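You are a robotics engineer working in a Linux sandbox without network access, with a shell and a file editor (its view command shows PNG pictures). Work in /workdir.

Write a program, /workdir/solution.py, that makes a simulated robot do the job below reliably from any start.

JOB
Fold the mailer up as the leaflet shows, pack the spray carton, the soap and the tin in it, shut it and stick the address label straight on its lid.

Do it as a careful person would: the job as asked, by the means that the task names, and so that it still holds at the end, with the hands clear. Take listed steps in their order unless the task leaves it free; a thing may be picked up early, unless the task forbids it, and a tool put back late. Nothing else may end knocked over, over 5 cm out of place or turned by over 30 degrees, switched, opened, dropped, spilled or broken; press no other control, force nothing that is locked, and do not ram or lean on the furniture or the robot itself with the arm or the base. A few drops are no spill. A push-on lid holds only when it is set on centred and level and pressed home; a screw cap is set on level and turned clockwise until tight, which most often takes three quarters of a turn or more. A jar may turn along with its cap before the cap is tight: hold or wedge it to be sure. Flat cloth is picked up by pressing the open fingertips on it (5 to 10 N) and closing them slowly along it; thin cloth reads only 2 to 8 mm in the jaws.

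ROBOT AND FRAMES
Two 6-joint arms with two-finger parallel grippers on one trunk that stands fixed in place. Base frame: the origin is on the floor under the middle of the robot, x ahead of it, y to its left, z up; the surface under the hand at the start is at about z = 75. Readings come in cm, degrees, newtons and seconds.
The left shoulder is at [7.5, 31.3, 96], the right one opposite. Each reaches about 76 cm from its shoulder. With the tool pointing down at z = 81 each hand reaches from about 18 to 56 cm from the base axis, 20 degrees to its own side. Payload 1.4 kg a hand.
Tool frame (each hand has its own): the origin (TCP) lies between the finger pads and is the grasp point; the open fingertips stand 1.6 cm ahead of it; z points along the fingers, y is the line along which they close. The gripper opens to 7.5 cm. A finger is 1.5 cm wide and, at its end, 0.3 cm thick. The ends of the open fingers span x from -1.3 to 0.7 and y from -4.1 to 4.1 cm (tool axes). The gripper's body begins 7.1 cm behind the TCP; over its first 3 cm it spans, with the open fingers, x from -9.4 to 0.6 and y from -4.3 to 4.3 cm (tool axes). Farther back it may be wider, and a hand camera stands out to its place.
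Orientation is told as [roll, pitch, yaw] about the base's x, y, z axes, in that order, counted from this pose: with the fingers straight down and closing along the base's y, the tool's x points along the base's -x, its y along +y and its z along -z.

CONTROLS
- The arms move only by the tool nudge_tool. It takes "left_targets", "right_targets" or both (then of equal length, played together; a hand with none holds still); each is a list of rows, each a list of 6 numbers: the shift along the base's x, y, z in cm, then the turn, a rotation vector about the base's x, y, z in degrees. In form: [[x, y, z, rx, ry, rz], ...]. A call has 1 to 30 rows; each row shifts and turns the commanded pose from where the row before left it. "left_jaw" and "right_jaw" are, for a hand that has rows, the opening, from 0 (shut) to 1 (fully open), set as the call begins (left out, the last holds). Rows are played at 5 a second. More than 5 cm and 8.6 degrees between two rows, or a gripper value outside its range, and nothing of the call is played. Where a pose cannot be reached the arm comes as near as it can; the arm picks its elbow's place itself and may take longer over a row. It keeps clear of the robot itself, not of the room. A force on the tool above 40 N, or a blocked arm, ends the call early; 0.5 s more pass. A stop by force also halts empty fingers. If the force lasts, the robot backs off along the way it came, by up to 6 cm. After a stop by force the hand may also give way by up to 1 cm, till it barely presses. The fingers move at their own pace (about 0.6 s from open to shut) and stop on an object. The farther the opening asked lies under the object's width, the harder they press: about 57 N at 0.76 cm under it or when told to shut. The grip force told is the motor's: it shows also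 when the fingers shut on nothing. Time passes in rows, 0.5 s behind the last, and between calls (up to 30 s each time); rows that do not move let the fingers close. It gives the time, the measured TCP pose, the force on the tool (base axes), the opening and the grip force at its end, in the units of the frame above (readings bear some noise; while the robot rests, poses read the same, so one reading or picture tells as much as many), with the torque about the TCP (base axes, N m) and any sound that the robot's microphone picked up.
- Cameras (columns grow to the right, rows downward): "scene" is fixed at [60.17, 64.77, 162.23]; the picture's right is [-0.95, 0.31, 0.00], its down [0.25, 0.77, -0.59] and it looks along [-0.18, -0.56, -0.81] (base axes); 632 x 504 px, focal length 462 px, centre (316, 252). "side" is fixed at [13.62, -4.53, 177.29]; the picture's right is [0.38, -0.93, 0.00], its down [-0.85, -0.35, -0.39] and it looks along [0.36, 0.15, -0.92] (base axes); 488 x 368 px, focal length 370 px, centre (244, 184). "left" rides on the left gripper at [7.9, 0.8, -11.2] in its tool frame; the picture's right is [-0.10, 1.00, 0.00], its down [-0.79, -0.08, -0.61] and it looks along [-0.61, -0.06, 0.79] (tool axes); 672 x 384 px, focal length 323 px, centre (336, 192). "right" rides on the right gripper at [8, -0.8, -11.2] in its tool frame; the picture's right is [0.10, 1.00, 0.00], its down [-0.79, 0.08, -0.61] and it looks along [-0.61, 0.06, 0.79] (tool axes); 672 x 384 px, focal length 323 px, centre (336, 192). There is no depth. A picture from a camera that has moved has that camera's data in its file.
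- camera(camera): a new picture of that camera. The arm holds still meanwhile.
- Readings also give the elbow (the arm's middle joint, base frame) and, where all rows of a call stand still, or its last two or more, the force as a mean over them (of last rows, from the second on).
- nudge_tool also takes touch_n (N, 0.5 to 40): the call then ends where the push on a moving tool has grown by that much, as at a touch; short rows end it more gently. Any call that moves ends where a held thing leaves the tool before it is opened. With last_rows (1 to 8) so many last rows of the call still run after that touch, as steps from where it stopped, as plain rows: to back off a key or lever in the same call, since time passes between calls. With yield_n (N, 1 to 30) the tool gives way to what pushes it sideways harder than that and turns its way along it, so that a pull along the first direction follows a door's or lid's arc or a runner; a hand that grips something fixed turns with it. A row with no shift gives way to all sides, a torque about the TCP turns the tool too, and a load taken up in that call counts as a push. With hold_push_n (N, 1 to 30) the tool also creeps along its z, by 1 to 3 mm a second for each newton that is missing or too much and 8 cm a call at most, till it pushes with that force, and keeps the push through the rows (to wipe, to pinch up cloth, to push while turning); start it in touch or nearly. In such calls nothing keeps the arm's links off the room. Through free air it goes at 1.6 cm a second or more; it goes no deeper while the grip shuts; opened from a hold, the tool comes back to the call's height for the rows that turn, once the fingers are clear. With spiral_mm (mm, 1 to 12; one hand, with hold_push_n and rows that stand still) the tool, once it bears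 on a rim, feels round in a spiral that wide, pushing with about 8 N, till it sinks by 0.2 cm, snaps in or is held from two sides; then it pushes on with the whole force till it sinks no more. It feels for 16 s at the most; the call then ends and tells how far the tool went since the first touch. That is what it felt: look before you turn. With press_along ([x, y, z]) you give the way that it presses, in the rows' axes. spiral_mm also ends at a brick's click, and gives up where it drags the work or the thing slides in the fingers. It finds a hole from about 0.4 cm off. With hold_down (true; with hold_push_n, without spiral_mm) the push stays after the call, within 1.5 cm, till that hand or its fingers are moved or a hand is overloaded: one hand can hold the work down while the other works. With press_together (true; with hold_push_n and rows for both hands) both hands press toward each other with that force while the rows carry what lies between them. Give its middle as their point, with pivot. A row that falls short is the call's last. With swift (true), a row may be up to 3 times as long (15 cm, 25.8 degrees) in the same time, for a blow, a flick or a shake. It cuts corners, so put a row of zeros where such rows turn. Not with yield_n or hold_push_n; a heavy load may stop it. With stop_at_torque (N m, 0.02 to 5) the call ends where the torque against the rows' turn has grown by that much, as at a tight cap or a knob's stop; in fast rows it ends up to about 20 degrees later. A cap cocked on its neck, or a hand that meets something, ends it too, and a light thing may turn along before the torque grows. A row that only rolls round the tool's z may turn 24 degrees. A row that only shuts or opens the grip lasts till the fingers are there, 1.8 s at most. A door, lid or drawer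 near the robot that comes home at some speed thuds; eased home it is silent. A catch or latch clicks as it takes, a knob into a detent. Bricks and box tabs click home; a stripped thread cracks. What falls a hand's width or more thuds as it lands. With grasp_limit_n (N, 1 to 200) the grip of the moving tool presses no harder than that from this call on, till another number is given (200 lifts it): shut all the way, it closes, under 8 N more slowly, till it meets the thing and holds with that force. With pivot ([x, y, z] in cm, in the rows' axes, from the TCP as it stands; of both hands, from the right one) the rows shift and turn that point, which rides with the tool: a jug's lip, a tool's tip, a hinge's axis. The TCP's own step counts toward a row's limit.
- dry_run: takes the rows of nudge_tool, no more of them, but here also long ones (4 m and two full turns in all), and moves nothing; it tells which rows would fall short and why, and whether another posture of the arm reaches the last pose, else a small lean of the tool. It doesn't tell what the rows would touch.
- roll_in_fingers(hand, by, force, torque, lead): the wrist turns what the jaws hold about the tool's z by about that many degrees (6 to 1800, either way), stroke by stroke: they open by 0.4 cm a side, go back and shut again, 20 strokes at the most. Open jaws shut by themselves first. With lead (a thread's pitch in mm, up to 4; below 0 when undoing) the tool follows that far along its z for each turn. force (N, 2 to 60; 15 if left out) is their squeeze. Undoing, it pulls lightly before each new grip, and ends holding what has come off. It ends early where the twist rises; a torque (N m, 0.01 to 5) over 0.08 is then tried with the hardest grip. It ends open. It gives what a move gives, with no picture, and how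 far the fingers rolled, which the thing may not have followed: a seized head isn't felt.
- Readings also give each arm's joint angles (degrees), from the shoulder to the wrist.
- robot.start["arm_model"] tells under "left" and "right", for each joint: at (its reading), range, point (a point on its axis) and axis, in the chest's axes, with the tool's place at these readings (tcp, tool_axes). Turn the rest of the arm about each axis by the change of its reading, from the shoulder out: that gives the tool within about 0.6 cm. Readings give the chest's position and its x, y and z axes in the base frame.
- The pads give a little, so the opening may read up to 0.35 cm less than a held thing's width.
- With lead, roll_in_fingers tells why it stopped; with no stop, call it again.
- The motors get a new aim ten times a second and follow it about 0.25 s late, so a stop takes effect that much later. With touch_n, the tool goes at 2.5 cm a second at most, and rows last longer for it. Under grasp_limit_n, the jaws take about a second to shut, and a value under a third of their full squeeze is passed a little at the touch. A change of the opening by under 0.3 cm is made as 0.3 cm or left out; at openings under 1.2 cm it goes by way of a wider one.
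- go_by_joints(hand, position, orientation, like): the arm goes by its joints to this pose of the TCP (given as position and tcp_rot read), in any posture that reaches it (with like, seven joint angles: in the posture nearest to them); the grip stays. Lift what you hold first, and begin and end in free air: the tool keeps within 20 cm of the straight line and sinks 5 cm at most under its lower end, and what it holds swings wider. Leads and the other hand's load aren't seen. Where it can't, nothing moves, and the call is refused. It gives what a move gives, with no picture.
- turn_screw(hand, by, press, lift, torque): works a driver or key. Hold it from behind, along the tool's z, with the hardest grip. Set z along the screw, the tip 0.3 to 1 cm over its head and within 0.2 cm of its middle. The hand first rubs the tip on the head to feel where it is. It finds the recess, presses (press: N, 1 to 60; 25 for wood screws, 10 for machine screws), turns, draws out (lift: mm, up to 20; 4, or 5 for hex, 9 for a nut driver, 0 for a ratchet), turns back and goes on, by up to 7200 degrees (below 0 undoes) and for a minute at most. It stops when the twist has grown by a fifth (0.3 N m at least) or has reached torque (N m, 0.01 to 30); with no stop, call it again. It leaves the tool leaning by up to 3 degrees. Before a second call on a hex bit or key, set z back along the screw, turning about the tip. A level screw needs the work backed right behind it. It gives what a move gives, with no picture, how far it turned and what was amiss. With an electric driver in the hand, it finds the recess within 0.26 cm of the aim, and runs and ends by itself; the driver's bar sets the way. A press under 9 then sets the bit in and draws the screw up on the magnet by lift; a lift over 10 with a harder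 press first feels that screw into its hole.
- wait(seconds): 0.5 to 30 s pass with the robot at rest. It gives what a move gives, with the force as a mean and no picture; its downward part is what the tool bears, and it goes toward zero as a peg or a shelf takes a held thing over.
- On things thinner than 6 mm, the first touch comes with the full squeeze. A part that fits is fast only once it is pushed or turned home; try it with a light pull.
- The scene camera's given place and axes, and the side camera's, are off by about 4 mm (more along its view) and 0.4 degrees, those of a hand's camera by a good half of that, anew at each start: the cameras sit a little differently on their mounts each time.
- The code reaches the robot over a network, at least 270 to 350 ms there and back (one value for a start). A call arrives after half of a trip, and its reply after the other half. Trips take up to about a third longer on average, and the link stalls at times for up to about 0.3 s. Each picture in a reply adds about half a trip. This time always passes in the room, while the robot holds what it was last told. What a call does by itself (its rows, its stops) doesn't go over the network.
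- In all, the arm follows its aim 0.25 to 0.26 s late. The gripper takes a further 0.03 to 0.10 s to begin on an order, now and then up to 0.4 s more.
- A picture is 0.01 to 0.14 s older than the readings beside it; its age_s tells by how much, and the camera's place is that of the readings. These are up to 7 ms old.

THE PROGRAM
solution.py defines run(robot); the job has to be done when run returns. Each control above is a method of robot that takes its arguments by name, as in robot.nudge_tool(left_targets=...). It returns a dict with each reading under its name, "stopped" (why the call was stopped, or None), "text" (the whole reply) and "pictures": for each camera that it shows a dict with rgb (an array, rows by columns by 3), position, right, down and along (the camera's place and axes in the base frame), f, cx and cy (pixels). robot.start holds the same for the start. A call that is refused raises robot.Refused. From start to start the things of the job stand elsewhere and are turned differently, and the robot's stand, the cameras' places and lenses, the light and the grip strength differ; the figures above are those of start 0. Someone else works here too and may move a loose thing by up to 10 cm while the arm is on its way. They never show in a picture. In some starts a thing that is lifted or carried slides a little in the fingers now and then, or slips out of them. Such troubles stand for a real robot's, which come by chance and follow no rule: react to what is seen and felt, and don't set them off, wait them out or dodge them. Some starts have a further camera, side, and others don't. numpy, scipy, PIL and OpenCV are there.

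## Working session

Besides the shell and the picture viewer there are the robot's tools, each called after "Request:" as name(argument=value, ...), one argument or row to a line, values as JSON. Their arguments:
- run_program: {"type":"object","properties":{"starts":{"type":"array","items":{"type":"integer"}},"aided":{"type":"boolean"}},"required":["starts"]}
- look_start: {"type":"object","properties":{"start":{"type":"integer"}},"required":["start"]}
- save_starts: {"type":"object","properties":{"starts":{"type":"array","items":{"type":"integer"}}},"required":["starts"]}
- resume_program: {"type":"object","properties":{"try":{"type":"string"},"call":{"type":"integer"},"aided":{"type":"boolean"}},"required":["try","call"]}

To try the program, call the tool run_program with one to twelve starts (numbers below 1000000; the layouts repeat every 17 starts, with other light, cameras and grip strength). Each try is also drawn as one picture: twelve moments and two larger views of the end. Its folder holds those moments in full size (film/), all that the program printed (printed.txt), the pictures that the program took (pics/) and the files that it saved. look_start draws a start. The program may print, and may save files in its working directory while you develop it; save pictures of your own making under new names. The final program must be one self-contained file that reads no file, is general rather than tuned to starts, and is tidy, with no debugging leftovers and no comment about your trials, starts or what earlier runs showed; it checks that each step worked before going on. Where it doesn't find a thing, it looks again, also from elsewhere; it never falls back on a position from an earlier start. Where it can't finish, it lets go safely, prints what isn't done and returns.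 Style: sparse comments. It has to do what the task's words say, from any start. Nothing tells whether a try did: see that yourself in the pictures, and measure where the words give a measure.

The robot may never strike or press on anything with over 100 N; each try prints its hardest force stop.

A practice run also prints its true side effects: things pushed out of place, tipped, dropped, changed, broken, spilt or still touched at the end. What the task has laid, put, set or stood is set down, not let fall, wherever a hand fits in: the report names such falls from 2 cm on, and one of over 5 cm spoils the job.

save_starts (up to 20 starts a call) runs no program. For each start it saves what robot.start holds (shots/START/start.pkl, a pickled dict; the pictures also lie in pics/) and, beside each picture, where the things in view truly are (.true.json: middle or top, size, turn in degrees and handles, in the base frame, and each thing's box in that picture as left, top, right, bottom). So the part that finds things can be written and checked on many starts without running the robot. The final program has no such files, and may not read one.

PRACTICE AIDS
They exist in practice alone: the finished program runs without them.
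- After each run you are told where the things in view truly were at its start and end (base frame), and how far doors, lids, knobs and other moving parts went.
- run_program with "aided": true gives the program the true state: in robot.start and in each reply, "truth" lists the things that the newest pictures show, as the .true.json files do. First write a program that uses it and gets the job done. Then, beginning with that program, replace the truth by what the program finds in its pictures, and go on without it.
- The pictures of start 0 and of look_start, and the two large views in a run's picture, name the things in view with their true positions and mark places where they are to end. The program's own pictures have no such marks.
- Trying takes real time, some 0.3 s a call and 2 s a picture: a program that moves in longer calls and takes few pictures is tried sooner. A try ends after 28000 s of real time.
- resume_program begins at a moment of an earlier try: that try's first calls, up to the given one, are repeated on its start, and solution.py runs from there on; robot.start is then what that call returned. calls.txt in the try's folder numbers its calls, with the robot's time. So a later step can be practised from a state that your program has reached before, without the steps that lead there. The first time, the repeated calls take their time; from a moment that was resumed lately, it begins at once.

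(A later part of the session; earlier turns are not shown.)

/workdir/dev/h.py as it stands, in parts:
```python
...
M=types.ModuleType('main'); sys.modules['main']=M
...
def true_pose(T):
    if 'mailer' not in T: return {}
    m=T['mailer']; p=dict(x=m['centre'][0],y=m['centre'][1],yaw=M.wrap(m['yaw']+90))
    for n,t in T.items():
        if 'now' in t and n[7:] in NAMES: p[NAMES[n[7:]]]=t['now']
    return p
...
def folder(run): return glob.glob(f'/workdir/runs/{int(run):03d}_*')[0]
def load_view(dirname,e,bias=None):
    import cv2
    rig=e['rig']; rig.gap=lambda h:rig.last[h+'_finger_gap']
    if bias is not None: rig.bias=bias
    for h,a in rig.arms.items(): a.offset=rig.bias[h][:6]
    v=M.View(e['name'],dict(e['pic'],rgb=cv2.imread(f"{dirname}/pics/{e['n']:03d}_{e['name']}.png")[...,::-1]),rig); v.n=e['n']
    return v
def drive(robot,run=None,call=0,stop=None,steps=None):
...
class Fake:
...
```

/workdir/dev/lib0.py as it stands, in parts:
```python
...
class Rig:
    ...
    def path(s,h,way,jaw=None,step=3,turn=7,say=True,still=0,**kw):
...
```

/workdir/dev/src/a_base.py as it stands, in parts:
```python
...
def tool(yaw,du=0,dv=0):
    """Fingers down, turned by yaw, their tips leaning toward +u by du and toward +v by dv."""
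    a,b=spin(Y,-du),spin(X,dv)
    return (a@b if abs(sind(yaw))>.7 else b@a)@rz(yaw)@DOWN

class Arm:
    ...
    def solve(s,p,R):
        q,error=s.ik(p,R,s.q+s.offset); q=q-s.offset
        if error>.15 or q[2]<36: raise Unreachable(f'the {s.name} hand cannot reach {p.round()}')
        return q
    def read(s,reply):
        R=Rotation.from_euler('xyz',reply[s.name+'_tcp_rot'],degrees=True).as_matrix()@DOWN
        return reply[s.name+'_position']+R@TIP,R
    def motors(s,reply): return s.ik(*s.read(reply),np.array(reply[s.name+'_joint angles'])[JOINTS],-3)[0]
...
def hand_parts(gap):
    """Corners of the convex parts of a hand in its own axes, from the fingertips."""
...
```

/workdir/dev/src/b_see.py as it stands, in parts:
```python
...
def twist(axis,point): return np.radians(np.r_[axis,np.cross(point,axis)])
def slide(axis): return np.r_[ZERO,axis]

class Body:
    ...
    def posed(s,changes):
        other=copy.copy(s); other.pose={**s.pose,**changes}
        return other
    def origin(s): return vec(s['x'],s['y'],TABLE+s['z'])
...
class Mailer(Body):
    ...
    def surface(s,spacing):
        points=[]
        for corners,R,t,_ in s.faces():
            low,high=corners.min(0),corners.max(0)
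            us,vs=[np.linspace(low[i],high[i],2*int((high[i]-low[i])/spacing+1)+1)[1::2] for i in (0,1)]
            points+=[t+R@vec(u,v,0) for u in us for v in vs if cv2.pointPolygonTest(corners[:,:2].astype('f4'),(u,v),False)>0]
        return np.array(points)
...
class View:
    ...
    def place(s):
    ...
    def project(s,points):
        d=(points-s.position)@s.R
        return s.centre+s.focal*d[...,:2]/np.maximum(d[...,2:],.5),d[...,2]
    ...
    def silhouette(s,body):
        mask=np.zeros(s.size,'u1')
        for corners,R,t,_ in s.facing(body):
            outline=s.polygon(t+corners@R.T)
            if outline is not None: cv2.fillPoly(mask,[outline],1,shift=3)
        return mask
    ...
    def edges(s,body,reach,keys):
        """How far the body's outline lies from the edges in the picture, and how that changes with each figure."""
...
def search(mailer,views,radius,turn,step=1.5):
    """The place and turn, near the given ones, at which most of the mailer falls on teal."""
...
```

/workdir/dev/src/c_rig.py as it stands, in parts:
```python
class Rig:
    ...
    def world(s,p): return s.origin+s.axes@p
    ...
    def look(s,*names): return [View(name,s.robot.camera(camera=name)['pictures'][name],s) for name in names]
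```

Request:
run_program(
  starts=[19,22,23,27,30,33],
  aided=true,
)

```text
start 19: the program ran to its end; ended at 23 s after 20 calls; force stops 0; side effects: none; picture: runs/082_start19/film.png
truly, at the start (base frame, cm): mailer middle [38.0, 6.1, 75.1], turned -101.0 degrees; spray carton middle [40.7, 38.9, 75.9], turned 129.0 degrees; mailer inside top [38.3, 6.0, 75.3], turned -101.0 degrees; soap middle [42.1, -21.2, 75.8], turned -112.0 degrees; tin middle [61.5, 26.3, 75.8], turned -54.0 degrees; address label middle [57.0, -27.7, 82.5], turned -73.0 degrees; mailer left front ear middle [31.5, 19.6, 75.1], turned to -0.0 degrees (shut 90.0, open 0.0); mailer front wall middle [29.0, 7.9, 75.1], turned to 0.0 degrees (shut 90.0, open 0.0); mailer left outer wall middle [40.5, 19.2, 75.1], turned to -0.0 degrees (shut 90.0, open 0.0); mailer left wall top middle [41.2, 22.9, 75.1], turned to 0.0 degrees (shut 90.0, open 0.0); mailer left inner wall middle [41.9, 26.5, 75.1], turned to 0.0 degrees (shut 90.0, open 0.0); mailer left back ear middle [49.1, 16.2, 75.1], turned to 0.0 degrees (shut 90.0, open 0.0); mailer right front ear middle [26.8, -3.9, 75.1], turned to -0.0 degrees (shut 90.0, open 0.0); mailer back wall middle [46.9, 4.4, 75.1], turned to -0.0 degrees (shut 90.0, open 0.0); mailer right inner wall middle [34.0, -14.3, 75.1], turned to 0.0 degrees (shut 90.0, open 0.0); mailer right outer wall middle [35.4, -6.9, 75.1], turned to -0.0 degrees (shut 90.0, open 0.0)
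truly, at the end (base frame, cm): mailer middle [38.0, 6.1, 75.1], turned -101.0 degrees; spray carton middle [40.7, 38.9, 75.9], turned 129.0 degrees; mailer inside top [38.3, 6.0, 75.3], turned -101.0 degrees; soap middle [42.1, -21.2, 75.8], turned -112.0 degrees; tin middle [61.5, 26.3, 75.8], turned -54.0 degrees; address label middle [57.0, -27.7, 82.5], turned -73.0 degrees; mailer right outer wall middle [35.4, -6.9, 75.1], turned to -0.0 degrees (shut 90.0, open 0.0); mailer right wall top middle [34.7, -10.7, 75.1], turned to 0.0 degrees (shut 90.0, open 0.0); mailer left front ear middle [31.5, 19.6, 75.1], turned to -0.0 degrees (shut 90.0, open 0.0); mailer right inner wall middle [34.0, -14.3, 75.1], turned to 0.0 degrees (shut 90.0, open 0.0); mailer right front ear middle [26.8, -3.9, 75.1], turned to -0.0 degrees (shut 90.0, open 0.0); mailer left outer wall middle [40.5, 19.2, 75.1], turned to -0.0 degrees (shut 90.0, open 0.0); mailer right back ear middle [44.4, -7.4, 75.1], turned to 0.0 degrees (shut 90.0, open 0.0); mailer front wall middle [29.0, 7.9, 75.1], turned to 0.0 degrees (shut 90.0, open 0.0); mailer left wall top middle [41.2, 22.9, 75.1], turned to 0.0 degrees (shut 90.0, open 0.0); mailer left inner wall middle [41.9, 26.5, 75.1], turned to 0.0 degrees (shut 90.0, open 0.0)
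truly, parts that move: mailer left front ear turns from 90 (shut) to 0 (open) degrees: -0 at the start, -0 to -0 on the way, -0 at the end; mailer front wall turns from 90 (shut) to 0 (open) degrees: 0 at the start, 0 to 0 on the way, 0 at the end; mailer left outer wall turns from 90 (shut) to 0 (open) degrees: -0 at the start, -0 to -0 on the way, -0 at the end; mailer left wall top turns from 90 (shut) to 0 (open) degrees: 0 at the start, 0 to 0 on the way, 0 at the end; mailer left inner wall turns from 90 (shut) to 0 (open) degrees: 0 at the start, 0 to 0 on the way, 0 at the end; mailer left back ear turns from 90 (shut) to 0 (open) degrees: 0 at the start, 0 to 0 on the way, 0 at the end; mailer right front ear turns from 90 (shut) to 0 (open) degrees: -0 at the start, -0 to -0 on the way, -0 at the end; mailer back wall turns from 90 (shut) to 0 (open) degrees: -0 at the start, -0 to -0 on the way, -0 at the end

start 22: the program ran to its end; ended at 22 s after 20 calls; force stops 0; side effects: none; picture: runs/082_start22/film.png
truly, at the start (base frame, cm): mailer middle [28.8, 15.5, 75.1], turned -114.0 degrees; spray carton middle [38.8, 46.6, 75.9], turned -67.0 degrees; mailer inside top [29.2, 15.3, 75.3], turned -114.0 degrees; soap middle [27.2, -19.9, 75.8], turned -86.0 degrees; tin middle [48.7, 30.7, 75.8], turned 78.0 degrees; address label middle [35.7, -27.0, 82.5], turned -96.0 degrees; mailer right wall top middle [21.7, -0.1, 75.1], turned to 0.0 degrees (shut 90.0, open 0.0); mailer right inner wall middle [20.2, -3.5, 75.1], turned to 0.0 degrees (shut 90.0, open 0.0); mailer right back ear middle [32.0, 0.8, 75.1], turned to 0.0 degrees (shut 90.0, open 0.0); mailer right outer wall middle [23.3, 3.3, 75.1], turned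 to -0.0 degrees (shut 90.0, open 0.0); mailer right lid wing middle [40.6, -2.2, 75.1], turned to 0.0 degrees (shut 90.0, open 0.0); mailer right front ear middle [15.7, 8.2, 75.1], turned to -0.0 degrees (shut 90.0, open 0.0); mailer back wall middle [37.1, 11.7, 75.1], turned to -0.0 degrees (shut 90.0, open 0.0); mailer lid middle [45.2, 8.0, 75.1], turned to -0.0 degrees (shut 90.0, open 0.0); mailer left front ear middle [25.6, 30.1, 75.1], turned to -0.0 degrees (shut 90.0, open 0.0); label feeder middle [40.0, -27.4, 78.7], turned -96.0 degrees
truly, at the end (base frame, cm): mailer middle [28.8, 15.5, 75.1], turned -114.0 degrees; spray carton middle [38.8, 46.6, 75.9], turned -67.0 degrees; mailer inside top [29.2, 15.3, 75.3], turned -114.0 degrees; soap middle [27.2, -19.9, 75.8], turned -86.0 degrees; tin middle [48.7, 30.7, 75.8], turned 78.0 degrees; address label middle [35.7, -27.0, 82.5], turned -96.0 degrees; mailer right outer wall middle [23.3, 3.3, 75.1], turned to -0.0 degrees (shut 90.0, open 0.0); mailer left front ear middle [25.6, 30.1, 75.1], turned to -0.0 degrees (shut 90.0, open 0.0); mailer right back ear middle [32.0, 0.8, 75.1], turned to 0.0 degrees (shut 90.0, open 0.0); mailer left outer wall middle [34.3, 27.6, 75.1], turned to -0.0 degrees (shut 90.0, open 0.0); mailer right wall top middle [21.7, -0.1, 75.1], turned to 0.0 degrees (shut 90.0, open 0.0); mailer left wall top middle [35.8, 31.0, 75.1], turned to 0.0 degrees (shut 90.0, open 0.0); mailer back wall middle [37.1, 11.7, 75.1], turned to -0.0 degrees (shut 90.0, open 0.0); mailer front wall middle [20.5, 19.2, 75.1], turned to 0.0 degrees (shut 90.0, open 0.0); mailer right inner wall middle [20.2, -3.5, 75.1], turned to 0.0 degrees (shut 90.0, open 0.0); mailer left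 inner wall middle [37.4, 34.4, 75.1], turned to 0.0 degrees (shut 90.0, open 0.0)
truly, parts that move: mailer right wall top turns from 90 (shut) to 0 (open) degrees: 0 at the start, 0 to 0 on the way, 0 at the end; mailer right inner wall turns from 90 (shut) to 0 (open) degrees: 0 at the start, 0 to 0 on the way, 0 at the end; mailer right back ear turns from 90 (shut) to 0 (open) degrees: 0 at the start, 0 to 0 on the way, 0 at the end; mailer right outer wall turns from 90 (shut) to 0 (open) degrees: -0 at the start, -0 to -0 on the way, -0 at the end; mailer right lid wing turns from 90 (shut) to 0 (open) degrees: 0 at the start, 0 to 0 on the way, 0 at the end; mailer right front ear turns from 90 (shut) to 0 (open) degrees: -0 at the start, -0 to -0 on the way, -0 at the end; mailer back wall turns from 90 (shut) to 0 (open) degrees: -0 at the start, -0 to -0 on the way, -0 at the end; mailer lid turns from 90 (shut) to 0 (open) degrees: -0 at the start, -0 to -0 on the way, -0 at the end

start 23: the program ran to its end; ended at 25 s after 20 calls; force stops 0; side effects: none; picture: runs/082_start23/film.png
truly, at the start (base frame, cm): mailer middle [27.7, 7.2, 75.1], turned -88.0 degrees; spray carton middle [53.5, 29.5, 75.9], turned 62.0 degrees; mailer inside top [28.1, 7.2, 75.3], turned -88.0 degrees; soap middle [31.9, -28.6, 75.8], turned 1.0 degrees; tin middle [49.7, 40.5, 75.8], turned 171.0 degrees; address label middle [43.6, -26.1, 82.5], turned -72.0 degrees; mailer right wall top middle [28.2, -9.9, 75.1], turned to 0.0 degrees (shut 90.0, open 0.0); mailer right inner wall middle [28.3, -13.6, 75.1], turned to 0.0 degrees (shut 90.0, open 0.0); mailer right outer wall middle [28.1, -6.1, 75.1], turned to -0.0 degrees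 (shut 90.0, open 0.0); mailer right back ear middle [37.0, -4.6, 75.1], turned to 0.0 degrees (shut 90.0, open 0.0); mailer right front ear middle [19.1, -5.1, 75.1], turned to -0.0 degrees (shut 90.0, open 0.0); mailer right lid wing middle [46.1, -3.6, 75.1], turned to 0.0 degrees (shut 90.0, open 0.0); label feeder middle [47.7, -24.7, 78.7], turned -72.0 degrees; mailer back wall middle [36.9, 7.4, 75.1], turned to -0.0 degrees (shut 90.0, open 0.0); mailer left inner wall middle [27.2, 28.0, 75.1], turned to 0.0 degrees (shut 90.0, open 0.0); mailer front wall middle [18.7, 6.9, 75.1], turned to -0.0 degrees (shut 90.0, open 0.0)
truly, at the end (base frame, cm): mailer middle [27.7, 7.2, 75.1], turned -88.0 degrees; spray carton middle [53.5, 29.5, 75.9], turned 62.0 degrees; mailer inside top [28.1, 7.2, 75.3], turned -88.0 degrees; soap middle [31.9, -28.6, 75.8], turned 1.0 degrees; tin middle [49.7, 40.5, 75.8], turned 171.0 degrees; address label middle [43.6, -26.1, 82.5], turned -72.0 degrees; mailer right outer wall middle [28.1, -6.1, 75.1], turned to -0.0 degrees (shut 90.0, open 0.0); mailer left outer wall middle [27.4, 20.5, 75.1], turned to -0.0 degrees (shut 90.0, open 0.0); mailer right wall top middle [28.2, -9.9, 75.1], turned to 0.0 degrees (shut 90.0, open 0.0); mailer left wall top middle [27.3, 24.3, 75.1], turned to 0.0 degrees (shut 90.0, open 0.0); mailer right front ear middle [19.1, -5.1, 75.1], turned to -0.0 degrees (shut 90.0, open 0.0); mailer right back ear middle [37.0, -4.6, 75.1], turned to 0.0 degrees (shut 90.0, open 0.0); mailer right inner wall middle [28.3, -13.6, 75.1], turned to 0.0 degrees (shut 90.0, open 0.0); mailer left front ear middle [18.5, 18.9, 75.1], turned to -0.0 degrees (shut 90.0, open 0.0); mailer left back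 ear middle [36.4, 19.4, 75.1], turned to 0.0 degrees (shut 90.0, open 0.0); mailer left inner wall middle [27.2, 28.0, 75.1], turned to 0.0 degrees (shut 90.0, open 0.0)
truly, parts that move: mailer right wall top turns from 90 (shut) to 0 (open) degrees: 0 at the start, 0 to 0 on the way, 0 at the end; mailer right inner wall turns from 90 (shut) to 0 (open) degrees: 0 at the start, 0 to 0 on the way, 0 at the end; mailer right outer wall turns from 90 (shut) to 0 (open) degrees: -0 at the start, -0 to -0 on the way, -0 at the end; mailer right back ear turns from 90 (shut) to 0 (open) degrees: 0 at the start, 0 to 0 on the way, 0 at the end; mailer right front ear turns from 90 (shut) to 0 (open) degrees: -0 at the start, -0 to -0 on the way, -0 at the end; mailer right lid wing turns from 90 (shut) to 0 (open) degrees: 0 at the start, 0 to 0 on the way, 0 at the end; mailer back wall turns from 90 (shut) to 0 (open) degrees: -0 at the start, -0 to -0 on the way, -0 at the end; mailer left inner wall turns from 90 (shut) to 0 (open) degrees: 0 at the start, 0 to 0 on the way, 0 at the end

start 27: the program ran to its end; ended at 22 s after 20 calls; force stops 0; side effects: none; picture: runs/082_start27/film.png
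truly, at the start (base frame, cm): mailer middle [29.0, 2.5, 75.1], turned -112.0 degrees; spray carton middle [53.5, 31.6, 75.9], turned 167.0 degrees; mailer inside top [29.3, 2.4, 75.3], turned -112.0 degrees; soap middle [21.7, -29.3, 75.8], turned 73.0 degrees; tin middle [26.9, 31.8, 75.8], turned 62.0 degrees; address label middle [36.8, -28.7, 82.5], turned -71.0 degrees; mailer right back ear middle [32.7, -12.0, 75.1], turned to 0.0 degrees (shut 90.0, open 0.0); mailer right outer wall middle [23.9, -9.8, 75.1], turned to -0.0 degrees (shut 90.0, open 0.0); mailer right wall top middle [22.5, -13.3, 75.1], turned to 0.0 degrees (shut 90.0, open 0.0); mailer right lid wing middle [41.4, -14.7, 75.1], turned to 0.0 degrees (shut 90.0, open 0.0); mailer back wall middle [37.4, -0.9, 75.1], turned to -0.0 degrees (shut 90.0, open 0.0); mailer right inner wall middle [21.1, -16.7, 75.1], turned to 0.0 degrees (shut 90.0, open 0.0); mailer left outer wall middle [34.0, 14.8, 75.1], turned to -0.0 degrees (shut 90.0, open 0.0); mailer left front ear middle [25.2, 17.0, 75.1], turned to -0.0 degrees (shut 90.0, open 0.0); mailer left wall top middle [35.4, 18.3, 75.1], turned to 0.0 degrees (shut 90.0, open 0.0); mailer lid middle [45.7, -4.3, 75.1], turned to -0.0 degrees (shut 90.0, open 0.0)
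truly, at the end (base frame, cm): mailer middle [29.0, 2.5, 75.1], turned -112.0 degrees; spray carton middle [53.5, 31.6, 75.9], turned 167.0 degrees; mailer inside top [29.3, 2.4, 75.3], turned -112.0 degrees; soap middle [21.7, -29.3, 75.8], turned 73.0 degrees; tin middle [26.9, 31.8, 75.8], turned 62.0 degrees; address label middle [36.8, -28.7, 82.5], turned -71.0 degrees; mailer right outer wall middle [23.9, -9.8, 75.1], turned to -0.0 degrees (shut 90.0, open 0.0); mailer left front ear middle [25.2, 17.0, 75.1], turned to -0.0 degrees (shut 90.0, open 0.0); mailer right back ear middle [32.7, -12.0, 75.1], turned to 0.0 degrees (shut 90.0, open 0.0); mailer right wall top middle [22.5, -13.3, 75.1], turned to 0.0 degrees (shut 90.0, open 0.0); mailer left outer wall middle [34.0, 14.8, 75.1], turned to -0.0 degrees (shut 90.0, open 0.0); mailer left wall top middle [35.4, 18.3, 75.1], turned to 0.0 degrees (shut 90.0, open 0.0); mailer right inner wall middle [21.1, -16.7, 75.1], turned to 0.0 degrees (shut 90.0, open 0.0); mailer front wall middle [20.6, 6.0, 75.1], turned to 0.0 degrees (shut 90.0, open 0.0); mailer right front ear middle [16.1, -5.2, 75.1], turned to -0.0 degrees (shut 90.0, open 0.0); mailer back wall middle [37.4, -0.9, 75.1], turned to -0.0 degrees (shut 90.0, open 0.0)
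truly, parts that move: mailer right back ear turns from 90 (shut) to 0 (open) degrees: 0 at the start, 0 to 0 on the way, 0 at the end; mailer right outer wall turns from 90 (shut) to 0 (open) degrees: -0 at the start, -0 to -0 on the way, -0 at the end; mailer right wall top turns from 90 (shut) to 0 (open) degrees: 0 at the start, 0 to 0 on the way, 0 at the end; mailer right lid wing turns from 90 (shut) to 0 (open) degrees: 0 at the start, 0 to 0 on the way, 0 at the end; mailer back wall turns from 90 (shut) to 0 (open) degrees: -0 at the start, -0 to -0 on the way, -0 at the end; mailer right inner wall turns from 90 (shut) to 0 (open) degrees: 0 at the start, 0 to 0 on the way, 0 at the end; mailer left outer wall turns from 90 (shut) to 0 (open) degrees: -0 at the start, -0 to -0 on the way, -0 at the end; mailer left front ear turns from 90 (shut) to 0 (open) degrees: -0 at the start, -0 to -0 on the way, -0 at the end

start 30: the program ran to its end; ended at 24 s after 20 calls; force stops 0; side effects: none; picture: runs/082_start30/film.png
truly, at the start (base frame, cm): mailer middle [43.5, -3.3, 75.1], turned -96.0 degrees; spray carton middle [43.5, 29.9, 75.9], turned -137.0 degrees; mailer inside top [43.9, -3.3, 75.3], turned -96.0 degrees; soap middle [67.0, -25.2, 75.8], turned 6.0 degrees; tin middle [62.4, 20.8, 75.8], turned 147.0 degrees; address label middle [61.2, -37.2, 82.5], turned -86.0 degrees; mailer left front ear middle [35.7, 9.5, 75.1], turned to -0.0 degrees (shut 90.0, open 0.0); mailer right front ear middle [33.4, -14.4, 75.1], turned to -0.0 degrees (shut 90.0, open 0.0); mailer right wall top middle [41.8, -20.3, 75.1], turned to 0.0 degrees (shut 90.0, open 0.0); mailer right inner wall middle [41.5, -24.0, 75.1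], turned to 0.0 degrees (shut 90.0, open 0.0); mailer right outer wall middle [42.2, -16.5, 75.1], turned to -0.0 degrees (shut 90.0, open 0.0); mailer left outer wall middle [44.8, 10.0, 75.1], turned to -0.0 degrees (shut 90.0, open 0.0); mailer left wall top middle [45.1, 13.7, 75.1], turned to 0.0 degrees (shut 90.0, open 0.0); mailer left inner wall middle [45.5, 17.4, 75.1], turned to 0.0 degrees (shut 90.0, open 0.0); mailer front wall middle [34.4, -2.4, 75.1], turned to 0.0 degrees (shut 90.0, open 0.0); mailer right back ear middle [51.2, -16.1, 75.1], turned to 0.0 degrees (shut 90.0, open 0.0)
truly, at the end (base frame, cm): mailer middle [43.5, -3.3, 75.1], turned -96.0 degrees; spray carton middle [43.5, 29.9, 75.9], turned -137.0 degrees; mailer inside top [43.9, -3.3, 75.3], turned -96.0 degrees; soap middle [67.0, -25.2, 75.8], turned 6.0 degrees; tin middle [62.4, 20.8, 75.8], turned 147.0 degrees; address label middle [61.2, -37.2, 82.5], turned -86.0 degrees; mailer left front ear middle [35.7, 9.5, 75.1], turned to -0.0 degrees (shut 90.0, open 0.0); mailer right front ear middle [33.4, -14.4, 75.1], turned to -0.0 degrees (shut 90.0, open 0.0); mailer right outer wall middle [42.2, -16.5, 75.1], turned to -0.0 degrees (shut 90.0, open 0.0); mailer left outer wall middle [44.8, 10.0, 75.1], turned to -0.0 degrees (shut 90.0, open 0.0); mailer left wall top middle [45.1, 13.7, 75.1], turned to 0.0 degrees (shut 90.0, open 0.0); mailer front wall middle [34.4, -2.4, 75.1], turned to 0.0 degrees (shut 90.0, open 0.0); mailer right wall top middle [41.8, -20.3, 75.1], turned to 0.0 degrees (shut 90.0, open 0.0); mailer left inner wall middle [45.5, 17.4, 75.1], turned to 0.0 degrees (shut 90.0, open 0.0); mailer right inner wall middle [41.5, -24.0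, 75.1], turned to 0.0 degrees (shut 90.0, open 0.0); mailer right back ear middle [51.2, -16.1, 75.1], turned to 0.0 degrees (shut 90.0, open 0.0)
truly, parts that move: mailer left front ear turns from 90 (shut) to 0 (open) degrees: -0 at the start, -0 to -0 on the way, -0 at the end; mailer right front ear turns from 90 (shut) to 0 (open) degrees: -0 at the start, -0 to -0 on the way, -0 at the end; mailer right wall top turns from 90 (shut) to 0 (open) degrees: 0 at the start, 0 to 0 on the way, 0 at the end; mailer right inner wall turns from 90 (shut) to 0 (open) degrees: 0 at the start, 0 to 0 on the way, 0 at the end; mailer right outer wall turns from 90 (shut) to 0 (open) degrees: -0 at the start, -0 to -0 on the way, -0 at the end; mailer left outer wall turns from 90 (shut) to 0 (open) degrees: -0 at the start, -0 to -0 on the way, -0 at the end; mailer left wall top turns from 90 (shut) to 0 (open) degrees: 0 at the start, 0 to 0 on the way, 0 at the end; mailer left inner wall turns from 90 (shut) to 0 (open) degrees: 0 at the start, 0 to 0 on the way, 0 at the end

start 33: the program ran to its end; ended at 23 s after 20 calls; force stops 0; side effects: none; picture: runs/082_start33/film.png
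truly, at the start (base frame, cm): mailer middle [36.9, 9.1, 75.1], turned -91.0 degrees; spray carton middle [30.1, 49.3, 75.9], turned 126.0 degrees; mailer inside top [37.3, 9.0, 75.3], turned -91.0 degrees; soap middle [45.5, -19.0, 75.8], turned -72.0 degrees; tin middle [46.0, 37.8, 75.8], turned 163.0 degrees; address label middle [56.8, -15.0, 82.5], turned -106.0 degrees; mailer right front ear middle [27.9, -2.9, 75.1], turned to -0.0 degrees (shut 90.0, open 0.0); mailer right outer wall middle [36.8, -4.2, 75.1], turned to -0.0 degrees (shut 90.0, open 0.0); mailer right wall top middle [36.8, -8.0, 75.1], turned to 0.0 degrees (shut 90.0, open 0.0); mailer right inner wall middle [36.7, -11.8, 75.1], turned to 0.0 degrees (shut 90.0, open 0.0); mailer front wall middle [27.9, 9.1, 75.1], turned to 0.0 degrees (shut 90.0, open 0.0); mailer right back ear middle [45.8, -3.0, 75.1], turned to 0.0 degrees (shut 90.0, open 0.0); mailer back wall middle [46.0, 9.0, 75.1], turned to -0.0 degrees (shut 90.0, open 0.0); mailer left front ear middle [28.1, 21.1, 75.1], turned to -0.0 degrees (shut 90.0, open 0.0); mailer left inner wall middle [37.1, 29.9, 75.1], turned to 0.0 degrees (shut 90.0, open 0.0); mailer right lid wing middle [54.9, -2.4, 75.1], turned to 0.0 degrees (shut 90.0, open 0.0)
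truly, at the end (base frame, cm): mailer middle [36.9, 9.1, 75.1], turned -91.0 degrees; spray carton middle [30.1, 49.3, 75.9], turned 126.0 degrees; mailer inside top [37.3, 9.0, 75.3], turned -91.0 degrees; soap middle [45.5, -19.0, 75.8], turned -72.0 degrees; tin middle [46.0, 37.8, 75.8], turned 163.0 degrees; address label middle [56.8, -15.0, 82.5], turned -106.0 degrees; mailer right outer wall middle [36.8, -4.2, 75.1], turned to -0.0 degrees (shut 90.0, open 0.0); mailer left outer wall middle [37.0, 22.4, 75.1], turned to -0.0 degrees (shut 90.0, open 0.0); mailer right front ear middle [27.9, -2.9, 75.1], turned to -0.0 degrees (shut 90.0, open 0.0); mailer left front ear middle [28.1, 21.1, 75.1], turned to -0.0 degrees (shut 90.0, open 0.0); mailer left wall top middle [37.1, 26.1, 75.1], turned to 0.0 degrees (shut 90.0, open 0.0); mailer right wall top middle [36.8, -8.0, 75.1], turned to 0.0 degrees (shut 90.0, open 0.0); mailer front wall middle [27.9, 9.1, 75.1], turned to 0.0 degrees (shut 90.0, open 0.0); mailer left inner wall middle [37.1, 29.9, 75.1], turned to 0.0 degrees (shut 90.0, open 0.0); mailer right inner wall middle [36.7, -11.8, 75.1], turned to 0.0 degrees (shut 90.0, open 0.0); mailer right back ear middle [45.8, -3.0, 75.1], turned to 0.0 degrees (shut 90.0, open 0.0)
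truly, parts that move: mailer right front ear turns from 90 (shut) to 0 (open) degrees: -0 at the start, -0 to -0 on the way, -0 at the end; mailer right outer wall turns from 90 (shut) to 0 (open) degrees: -0 at the start, -0 to -0 on the way, -0 at the end; mailer right wall top turns from 90 (shut) to 0 (open) degrees: 0 at the start, 0 to 0 on the way, 0 at the end; mailer right inner wall turns from 90 (shut) to 0 (open) degrees: 0 at the start, 0 to 0 on the way, 0 at the end; mailer front wall turns from 90 (shut) to 0 (open) degrees: 0 at the start, 0 to 0 on the way, 0 at the end; mailer right back ear turns from 90 (shut) to 0 (open) degrees: 0 at the start, 0 to 0 on the way, 0 at the end; mailer back wall turns from 90 (shut) to 0 (open) degrees: -0 at the start, -0 to -0 on the way, -0 at the end; mailer left front ear turns from 90 (shut) to 0 (open) degrees: -0 at the start, -0 to -0 on the way, -0 at the end
```

```bash
cd /workdir; for d in runs/082_*; do tail -1 $d/o.txt; done; cat > /tmp/t2.py <<'E'
import sys; sys.path.insert(0,'/workdir/dev')
from h import *
import cv2
for d in sorted(glob.glob('runs/082_*')):
    L=pickle.load(open(d+'/log.pkl','rb')); bias=L[0]['rig'].bias
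    V=[load_view(d,e,bias) for e in L]; p=true_pose(L[-1]['T']); t=time.time()
    m=M.search(M.Mailer(x=38.,y=5.),V[:4],21,54,3); S=dict(x=3,y=3,yaw=8)
    m=M.fit(m,V[:4],S,(4,3,2,1.5,1,.6,.4,.3),True); b0={k:v.copy() for k,v in bias.items()}
    for v in V: v.place()
    m=M.fit(m,V,S,(2.5,2,1.5,1,.6,.4,.3),True)
    print(d[-2:],np.array([m[a]-p[a] for a in S]),m.support,round(time.time()-t,1),'own',np.std([v.error for v in V[2:]],0)); print('   ',bias['left'],'\n   ',bias['right'])
    pickle.dump((bias,m.pose),open(d+'/cal.pkl','wb'))
    if d[-2:]=='27':
        ims=[]
        for v in V[2:]:
            im=np.uint8(v.rgb).copy()
            for mask,c in((v.robot,(255,0,0)),(v.silhouette(m),(255,255,0))): cv2.drawContours(im,cv2.findContours(mask,cv2.RETR_LIST,cv2.CHAIN_APPROX_NONE)[0],-1,c,1)
            ims.append(cv2.resize(im,None,fx=.7,fy=.7,interpolation=cv2.INTER_AREA))
        cv2.imwrite('/tmp/m.png',np.vstack([np.hstack(ims[i:i+4]) for i in(0,4,8)])[...,::-1])
E
python3 /tmp/t2.py
```

```text
== end after call 20 t 22 real 29 pics 14
== end after call 20 t 21 real 32 pics 15
== end after call 20 t 23 real 34 pics 17
== end after call 20 t 21 real 29 pics 14
== end after call 20 t 23 real 34 pics 16
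== end after call 20 t 22 real 31 pics 15[ WARN:0@0.593] global loadsave.cpp:275 findDecoder imread_('runs/082_start19/pics/010_left.png'): can't open/read file: check file path/integrity
Traceback (most recent call last):
  File "/tmp/t2.py", line 6, in <module>
    V=[load_view(d,e,bias) for e in L]; p=true_pose(L[-1]['T']); t=time.time()
       ~~~~~~~~~^^^^^^^^^^
  File "/workdir/dev/h.py", line 60, in load_view
    v=M.View(e['name'],dict(e['pic'],rgb=cv2.imread(f"{dirname}/pics/{e['n']:03d}_{e['name']}.png")[...,::-1]),rig); v.n=e['n']
                                         ~~~~~~~~~~~~~~~~~~~~~~~~~~~~~~~~~~~~~~~~~~~~~~~~~~~~~~~~~~^^^^^^^^^^
TypeError: 'NoneType' object is not subscriptable
```

View /tmp/m.png

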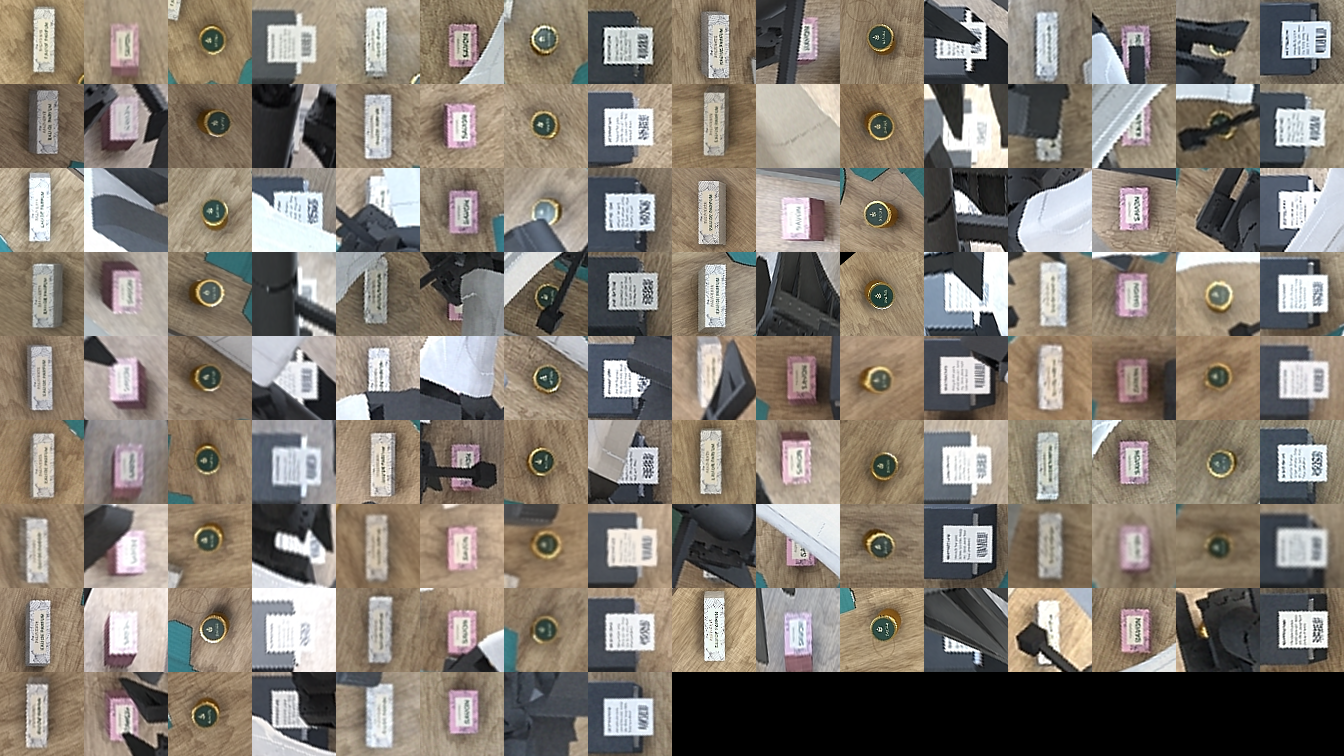

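```bash
cd /workdir; ls runs/082_start19/pics | grep png | tr '\n' ' '; ls -l --time-style=full-iso runs/082_*/o.txt | cut -c30-; python3 - <<'E'
p='/workdir/dev/h.py'; t=open(p).read()
t=t.replace('''dict(e['pic'],rgb=cv2.imread(f"{dirname}/pics/{e['n']:03d}_{e['name']}.png")[...,::-1])''',"dict(e['pic'],rgb=cv2.imread(e['file'])[...,::-1])")
t=t.replace("def load_view(",'''def load_log(d):
    L=pickle.load(open(d+'/log.pkl','rb')); fs=sorted((f for f in glob.glob(d+'/pics/*.png')),key=lambda f:int(os.path.basename(f).split('_')[0]))
    for e,f in zip(L,fs[len(fs)-len(L):]): e['file']=f; assert e['name'] in f
    return L
def load_view(''')
open(p,'w').write(t)
E
sed -i "s/L=pickle.load(open(d+'\/log.pkl','rb'));/L=load_log(d);/" /tmp/t2.py; python3 /tmp/t2.py
```

```text
000_left.png 000_right.png 000_scene.png 000_side.png 002_scene.png 003_side.png 004_left.png 005_right.png 007_left.png 008_right.png 011_left.png 012_right.png 014_left.png 015_right.png 018_left.png 019_right.png 021_left.png 022_right.png 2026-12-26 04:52:08.951909584 +0000 runs/082_start19/o.txt
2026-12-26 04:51:45.105341345 +0000 runs/082_start22/o.txt
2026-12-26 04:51:46.479908763 +0000 runs/082_start23/o.txt
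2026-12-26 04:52:12.623909719 +0000 runs/082_start27/o.txt
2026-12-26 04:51:45.591908731 +0000 runs/082_start30/o.txt
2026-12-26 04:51:41.455908579 +0000 runs/082_start33/o.txt
19 [-1.92 -0.39 -0.33] (3637, 0.9923601637107776) 2.3 own [0.07 0.1  0.08 0.29 0.09 0.12]
    [ 0.91 -0.69  1.51  2.02  1.08  3.53  0.01 -0.09 -0.07 -0.12 -0.11 -0.  ] 
    [-0.11  2.07 -0.94  5.75  1.08 -4.81 -0.2   0.21  0.1   0.27 -0.06 -0.11]
22 [ 0.15  0.15 -0.2 ] (3364, 0.9470720720720721) 2.3 own [0.06 0.04 0.06 0.2  0.11 0.1 ]
    [-0.03 -0.72  0.58 -0.8  -0.21 -2.08  0.32  0.01 -0.16 -0.03  0.07  0.03] 
    [-0.08  0.92 -0.64  0.02  0.46  3.11 -0.08  0.1  -0.2   0.02 -0.34 -0.  ]
23 [-0.2  -0.25 -0.96] (3406, 0.9508654383026243) 2.0 own [0.07 0.08 0.07 0.15 0.1  0.14]
    [ 0.35 -2.11  2.12 -2.63 -1.14  0.03 -0.03 -0.13 -0.17  0.11 -0.08  0.04] 
    [-0.05  1.68 -1.4   3.07  2.4  -1.32  0.06  0.03 -0.32  0.08 -0.1  -0.02]
27 [-0.7   0.38 -0.15] (2994, 0.9379699248120301) 3.0 own [0.06 0.05 0.05 0.18 0.1  0.1 ]
    [ 0.18  0.24  0.51  1.22  0.94 -1.27 -0.13  0.07 -0.14 -0.11 -0.31 -0.01] 
    [ 0.1  -0.28  0.73  0.75 -0.54  2.29  0.15 -0.07 -0.22  0.08 -0.21  0.04]
30 [-0.46 -0.18  0.41] (3909, 0.9923838537699924) 2.6 own [0.06 0.06 0.06 0.19 0.14 0.11]
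    [ 0.04  0.03 -0.03  1.07 -0.12  2.98  0.35 -0.19 -0.26  0.04  0.04  0.04] 
    [ 0.17  0.36  0.15  1.03  0.68 -2.62 -0.01  0.05 -0.13 -0.03 -0.34 -0.04]
33 [ 0.03 -0.13  0.44] (3683, 0.989255976363148) 2.6 own [0.08 0.09 0.07 0.25 0.09 0.12]
    [ 1.23 -0.55  0.79 -1.    1.45 -0.38  0.02 -0.18  0.05 -0.22  0.06  0.06] 
    [ 0.91  0.76 -1.13  1.15  2.88 -3.41  0.17 -0.06 -0.06  0.14 -0.03 -0.02]
```

```bash
cd /workdir; cat > /tmp/t3.py <<'E'
import sys; sys.path.insert(0,'/workdir/dev')
from h import *
D=[]
for d in sorted(glob.glob('runs/082_*')):
    L=load_log(d); bias,_=pickle.load(open(d+'/cal.pkl','rb')); print(d[-2:],'scene',bias['scene'],'side',bias['side'])
    V=[load_view(d,e,bias) for e in L]; p=true_pose(L[-1]['T']); m=M.Mailer(**pickle.load(open(d+'/cal.pkl','rb'))[1])
    for k in range(1,5): m2=M.fit(m.posed({a:m[a]+(p[a]-m[a])*k/4 for a in('x','y','yaw')}),V,dict(x=.03,y=.03,yaw=.25),(1,.6,.4,.3),True)
    print('  pinned',m2.support,np.std([v.error for v in V[2:]],0),'scene',bias['scene'],'side',bias['side'])
    for h in('left','right'):
        vs=[v for v in V if v.name==h]; E=[v.arm.fk(v.stance[h][1]+bias[h][:6])[0]-v.arm.fk(v.stance[h][1])[0] for v in vs]
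        print('   ',bias[h],'tip',np.mean(E,0))
        for v,e in zip(vs,[e for e in L if e['name']==h]):
            found,miss,noise,_,cam=v.edges(m2,.3,['x']); J=cam[found][:,-6:]/noise[found,None]; H=J.T@J
            x=v.error+np.linalg.solve(H+np.eye(6)*.1,J.T@(miss/noise)[found]*(np.abs(J.T).sum(1)>0))
            q=v.arm.motors(e['rig'].last); _,R,P,W=v.arm.fk(q)
            T=np.array(v.freedoms).T; K=np.linalg.solve(T[:,-6:],T[:,:6])
            D.append(dict(d=d,h=h,x=x+K@bias[h][:6]+bias[h][6:]-K@(M.PLAY*np.tanh((v.arm.sent-q)/.2)),K=K,H=H,q=q,dq=v.arm.sent-q,P=P,W=W,R=R,Tm=np.linalg.solve(T[:,-6:],np.array([M.slide(M.X),M.slide(M.Y),M.twist(M.Z,m2.origin())]).T)))
pickle.dump(D,open('/tmp/D.pkl','wb'))
E
python3 /tmp/t3.py
```

```text
19 scene [-0.65  0.65 -0.08 -0.55 -0.16  0.25] side [-0.23 -0.72  0.61  0.63 -0.17  0.18]
  pinned (3448, 0.9569802941992783) [0.07 0.18 0.13 0.36 0.09 0.16] scene [ 0.05  0.08  0.67 -0.27  0.18  0.06] side [-0.13 -0.06  0.07  0.03 -0.1   0.09]
    [ 0.2   2.57 -2.43  2.74  1.13  3.07 -0.14 -0.07 -0.11 -0.24 -0.01 -0.01] tip [-0.13  0.07 -0.28]
    [-0.52  5.53 -6.18  7.58  1.08 -5.48 -0.3  -0.05  0.29  0.28 -0.03 -0.03] tip [-0.14 -1.01 -0.56]
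22 scene [ 0.14  0.07  0.45 -0.34 -0.03  0.07] side [-0.08 -0.12  0.12  0.08 -0.1  -0.13]
  pinned (3366, 0.949238578680203) [0.07 0.04 0.05 0.18 0.13 0.12] scene [ 0.19 -0.02  0.58 -0.32 -0.02  0.05] side [-0.03 -0.09  0.08  0.05 -0.04 -0.15]
    [ 0.09 -1.05  0.96 -0.87 -0.24 -1.96  0.3  -0.01 -0.17 -0.05  0.08  0.03] tip [ 0.   -0.01  0.01]
    [-0.08  0.57 -0.11 -0.2   0.47  3.1  -0.06  0.09 -0.22  0.03 -0.35  0.  ] tip [ 0.14  0.07 -0.25]
23 scene [-0.18 -0.28  0.51  0.18  0.33  0.36] side [-0.11  0.14  0.27 -0.14  0.07  0.38]
  pinned (3385, 0.9492428491306786) [0.07 0.09 0.07 0.16 0.1  0.14] scene [-0.02 -0.15  0.28  0.13  0.22  0.06] side [-0.1   0.02  0.37 -0.02 -0.01  0.04]
    [-0.18 -2.02  2.07 -2.64 -1.14 -0.09 -0.03 -0.12 -0.19  0.12 -0.08  0.04] tip [ 0.18 -0.26  0.06]
    [ 0.14  2.51 -2.43  3.31  2.38 -1.53  0.01  0.02 -0.3   0.08 -0.1  -0.02] tip [ 0.02 -0.78 -0.4 ]
27 scene [ 0.07  0.18 -0.08 -0.26  0.09  0.07] side [-0.09  0.16 -0.14 -0.17 -0.06 -0.28]
  pinned (2971, 0.9413814955640051) [0.07 0.11 0.06 0.24 0.11 0.08] scene [-0.01  0.08 -0.01 -0.11 -0.02  0.11] side [ 0.06  0.08 -0.02 -0.07  0.16 -0.16]
    [ 0.49  1.87 -1.26  1.42  0.9  -1.13 -0.21  0.01 -0.08 -0.21 -0.28  0.  ] tip [-0.09  0.13 -0.35]
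    [-0.77  0.54 -0.08  0.82 -0.61  1.64  0.07 -0.14 -0.26  0.04 -0.19  0.06] tip [-0.26 -0.19 -0.21]
30 scene [-0.16 -0.5   0.63  0.22 -0.13 -0.08] side [ 0.07  0.14  0.1  -0.02  0.12  0.02]
  pinned (3903, 0.993382540086536) [0.07 0.1  0.06 0.22 0.11 0.1 ] scene [-0.34 -0.35  0.42  0.19 -0.2  -0.06] side [ 0.06 -0.03  0.21  0.14  0.1   0.01]
    [-0.27  0.73 -0.93  1.29 -0.13  2.72  0.3  -0.16 -0.29  0.03  0.08  0.03] tip [-0.13 -0.02  0.  ]
    [ 0.25  1.18 -1.    1.33  0.66 -2.53 -0.08  0.05 -0.09  0.01 -0.27 -0.04] tip [-0.11 -0.22 -0.31]
33 scene [-0.08 -0.57 -0.06  0.34 -0.12 -0.14] side [ 0.01  0.03  0.36 -0.08 -0.01  0.12]
  pinned (3707, 0.9880063965884861) [0.08 0.09 0.07 0.26 0.09 0.12] scene [-0.06 -0.52 -0.11  0.33 -0.08 -0.09] side [-0.02  0.03  0.37 -0.07 -0.04  0.18]
    [ 1.09 -0.54  0.81 -1.01  1.46 -0.57  0.03 -0.16  0.03 -0.2   0.06  0.06] tip [ 0.02 -0.08 -0.15]
    [ 1.03  0.78 -1.27  1.27  2.89 -3.24  0.19 -0.03 -0.02  0.16 -0.03 -0.03] tip [ 0.17 -0.38 -0.03]
```

```bash
cd /workdir; cat > solution.py <<'E'
import sys; sys.path.insert(0,'/workdir/dev')
import h
from main import *
def wander(g):
    m=Mailer(**h.true_pose(g.robot.T)); rng=np.random.default_rng(2)
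    P=m.surface(3)
    for side in SIDES:
        H=HAND[side]; g.go(HAND[-side],(vec(24,-side*42,19),tool(0)),step=4,turn=8); n=0; v=g.look(H)[0]
        while n<26:
            p=vec(rng.uniform(25,58),m['y']+side*rng.uniform(-6,32),rng.uniform(10,22)); R=tool(rng.uniform(-100,100),rng.uniform(-5,40),-side*rng.uniform(0,45))
            W=g.world(p)
            if min((W+q@R.T)[:,2].min() for q in hand_parts(0))<84.9: continue
            v.position,v.R=W+R@v.given[0],R@v.given[1]; px,d=v.project(P)
            if ((d>3)&(px[:,0]>0)&(px[:,0]<672)&(px[:,1]>0)&(px[:,1]<270)).mean()<.45: continue
            try: g.go(H,(p,R),step=4,turn=8)
            except Unreachable: continue
            g.look(H); n+=1
def run(robot): h.drive(robot,steps=[('survey',),(wander,)])
E
cat > /tmp/dry0.py <<'E'
import sys,os; sys.path.insert(0,'/workdir/dev'); sys.path.insert(0,'/workdir'); os.makedirs('/tmp/dry',exist_ok=True); os.chdir('/tmp/dry')
import h,solution
f=h.Fake(int(sys.argv[1])); f.start['truth']=list(f.T.values()); solution.run(f); print(open('o.txt').read()[-600:])
E
python3 /tmp/dry0.py 2
```

```text
pics 0
Traceback (most recent call last):
  File "/workdir/dev/h.py", line 79, in drive
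    (getattr(g,name) if isinstance(name,str) else lambda *a:name(g,*a))(*args)
    ~~~~~~~~~~~~~~~~~~~~~~~~~~~~~~~~~~~~~~~~~~~~~~~~~~~~~~~~~~~~~~~~~~~^^^^^^^
  File "/workdir/dev/h.py", line 79, in <lambda>
    (getattr(g,name) if isinstance(name,str) else lambda *a:name(g,*a))(*args)
                                                            ~~~~^^^^^^
  File "/workdir/solution.py", line 5, in wander
    m=Mailer(**h.true_pose(g.robot.T)); rng=np.random.default_rng(2)
TypeError: keywords must be strings
```

```bash
cd /workdir; sed -i 's/m=Mailer(\*\*h.true_pose(g.robot.T))/m=Mailer().posed(h.true_pose(g.robot.T))/' solution.py; python3 /tmp/dry0.py 2 | tail -3
```

```text
#127 L0 r [28.8 -8.7 11.4] e [-0.1  0.2  0.2] F [ 0  0 -1] g 0.0 | 
== end after call 128 t 0 real 3 pics 0
```

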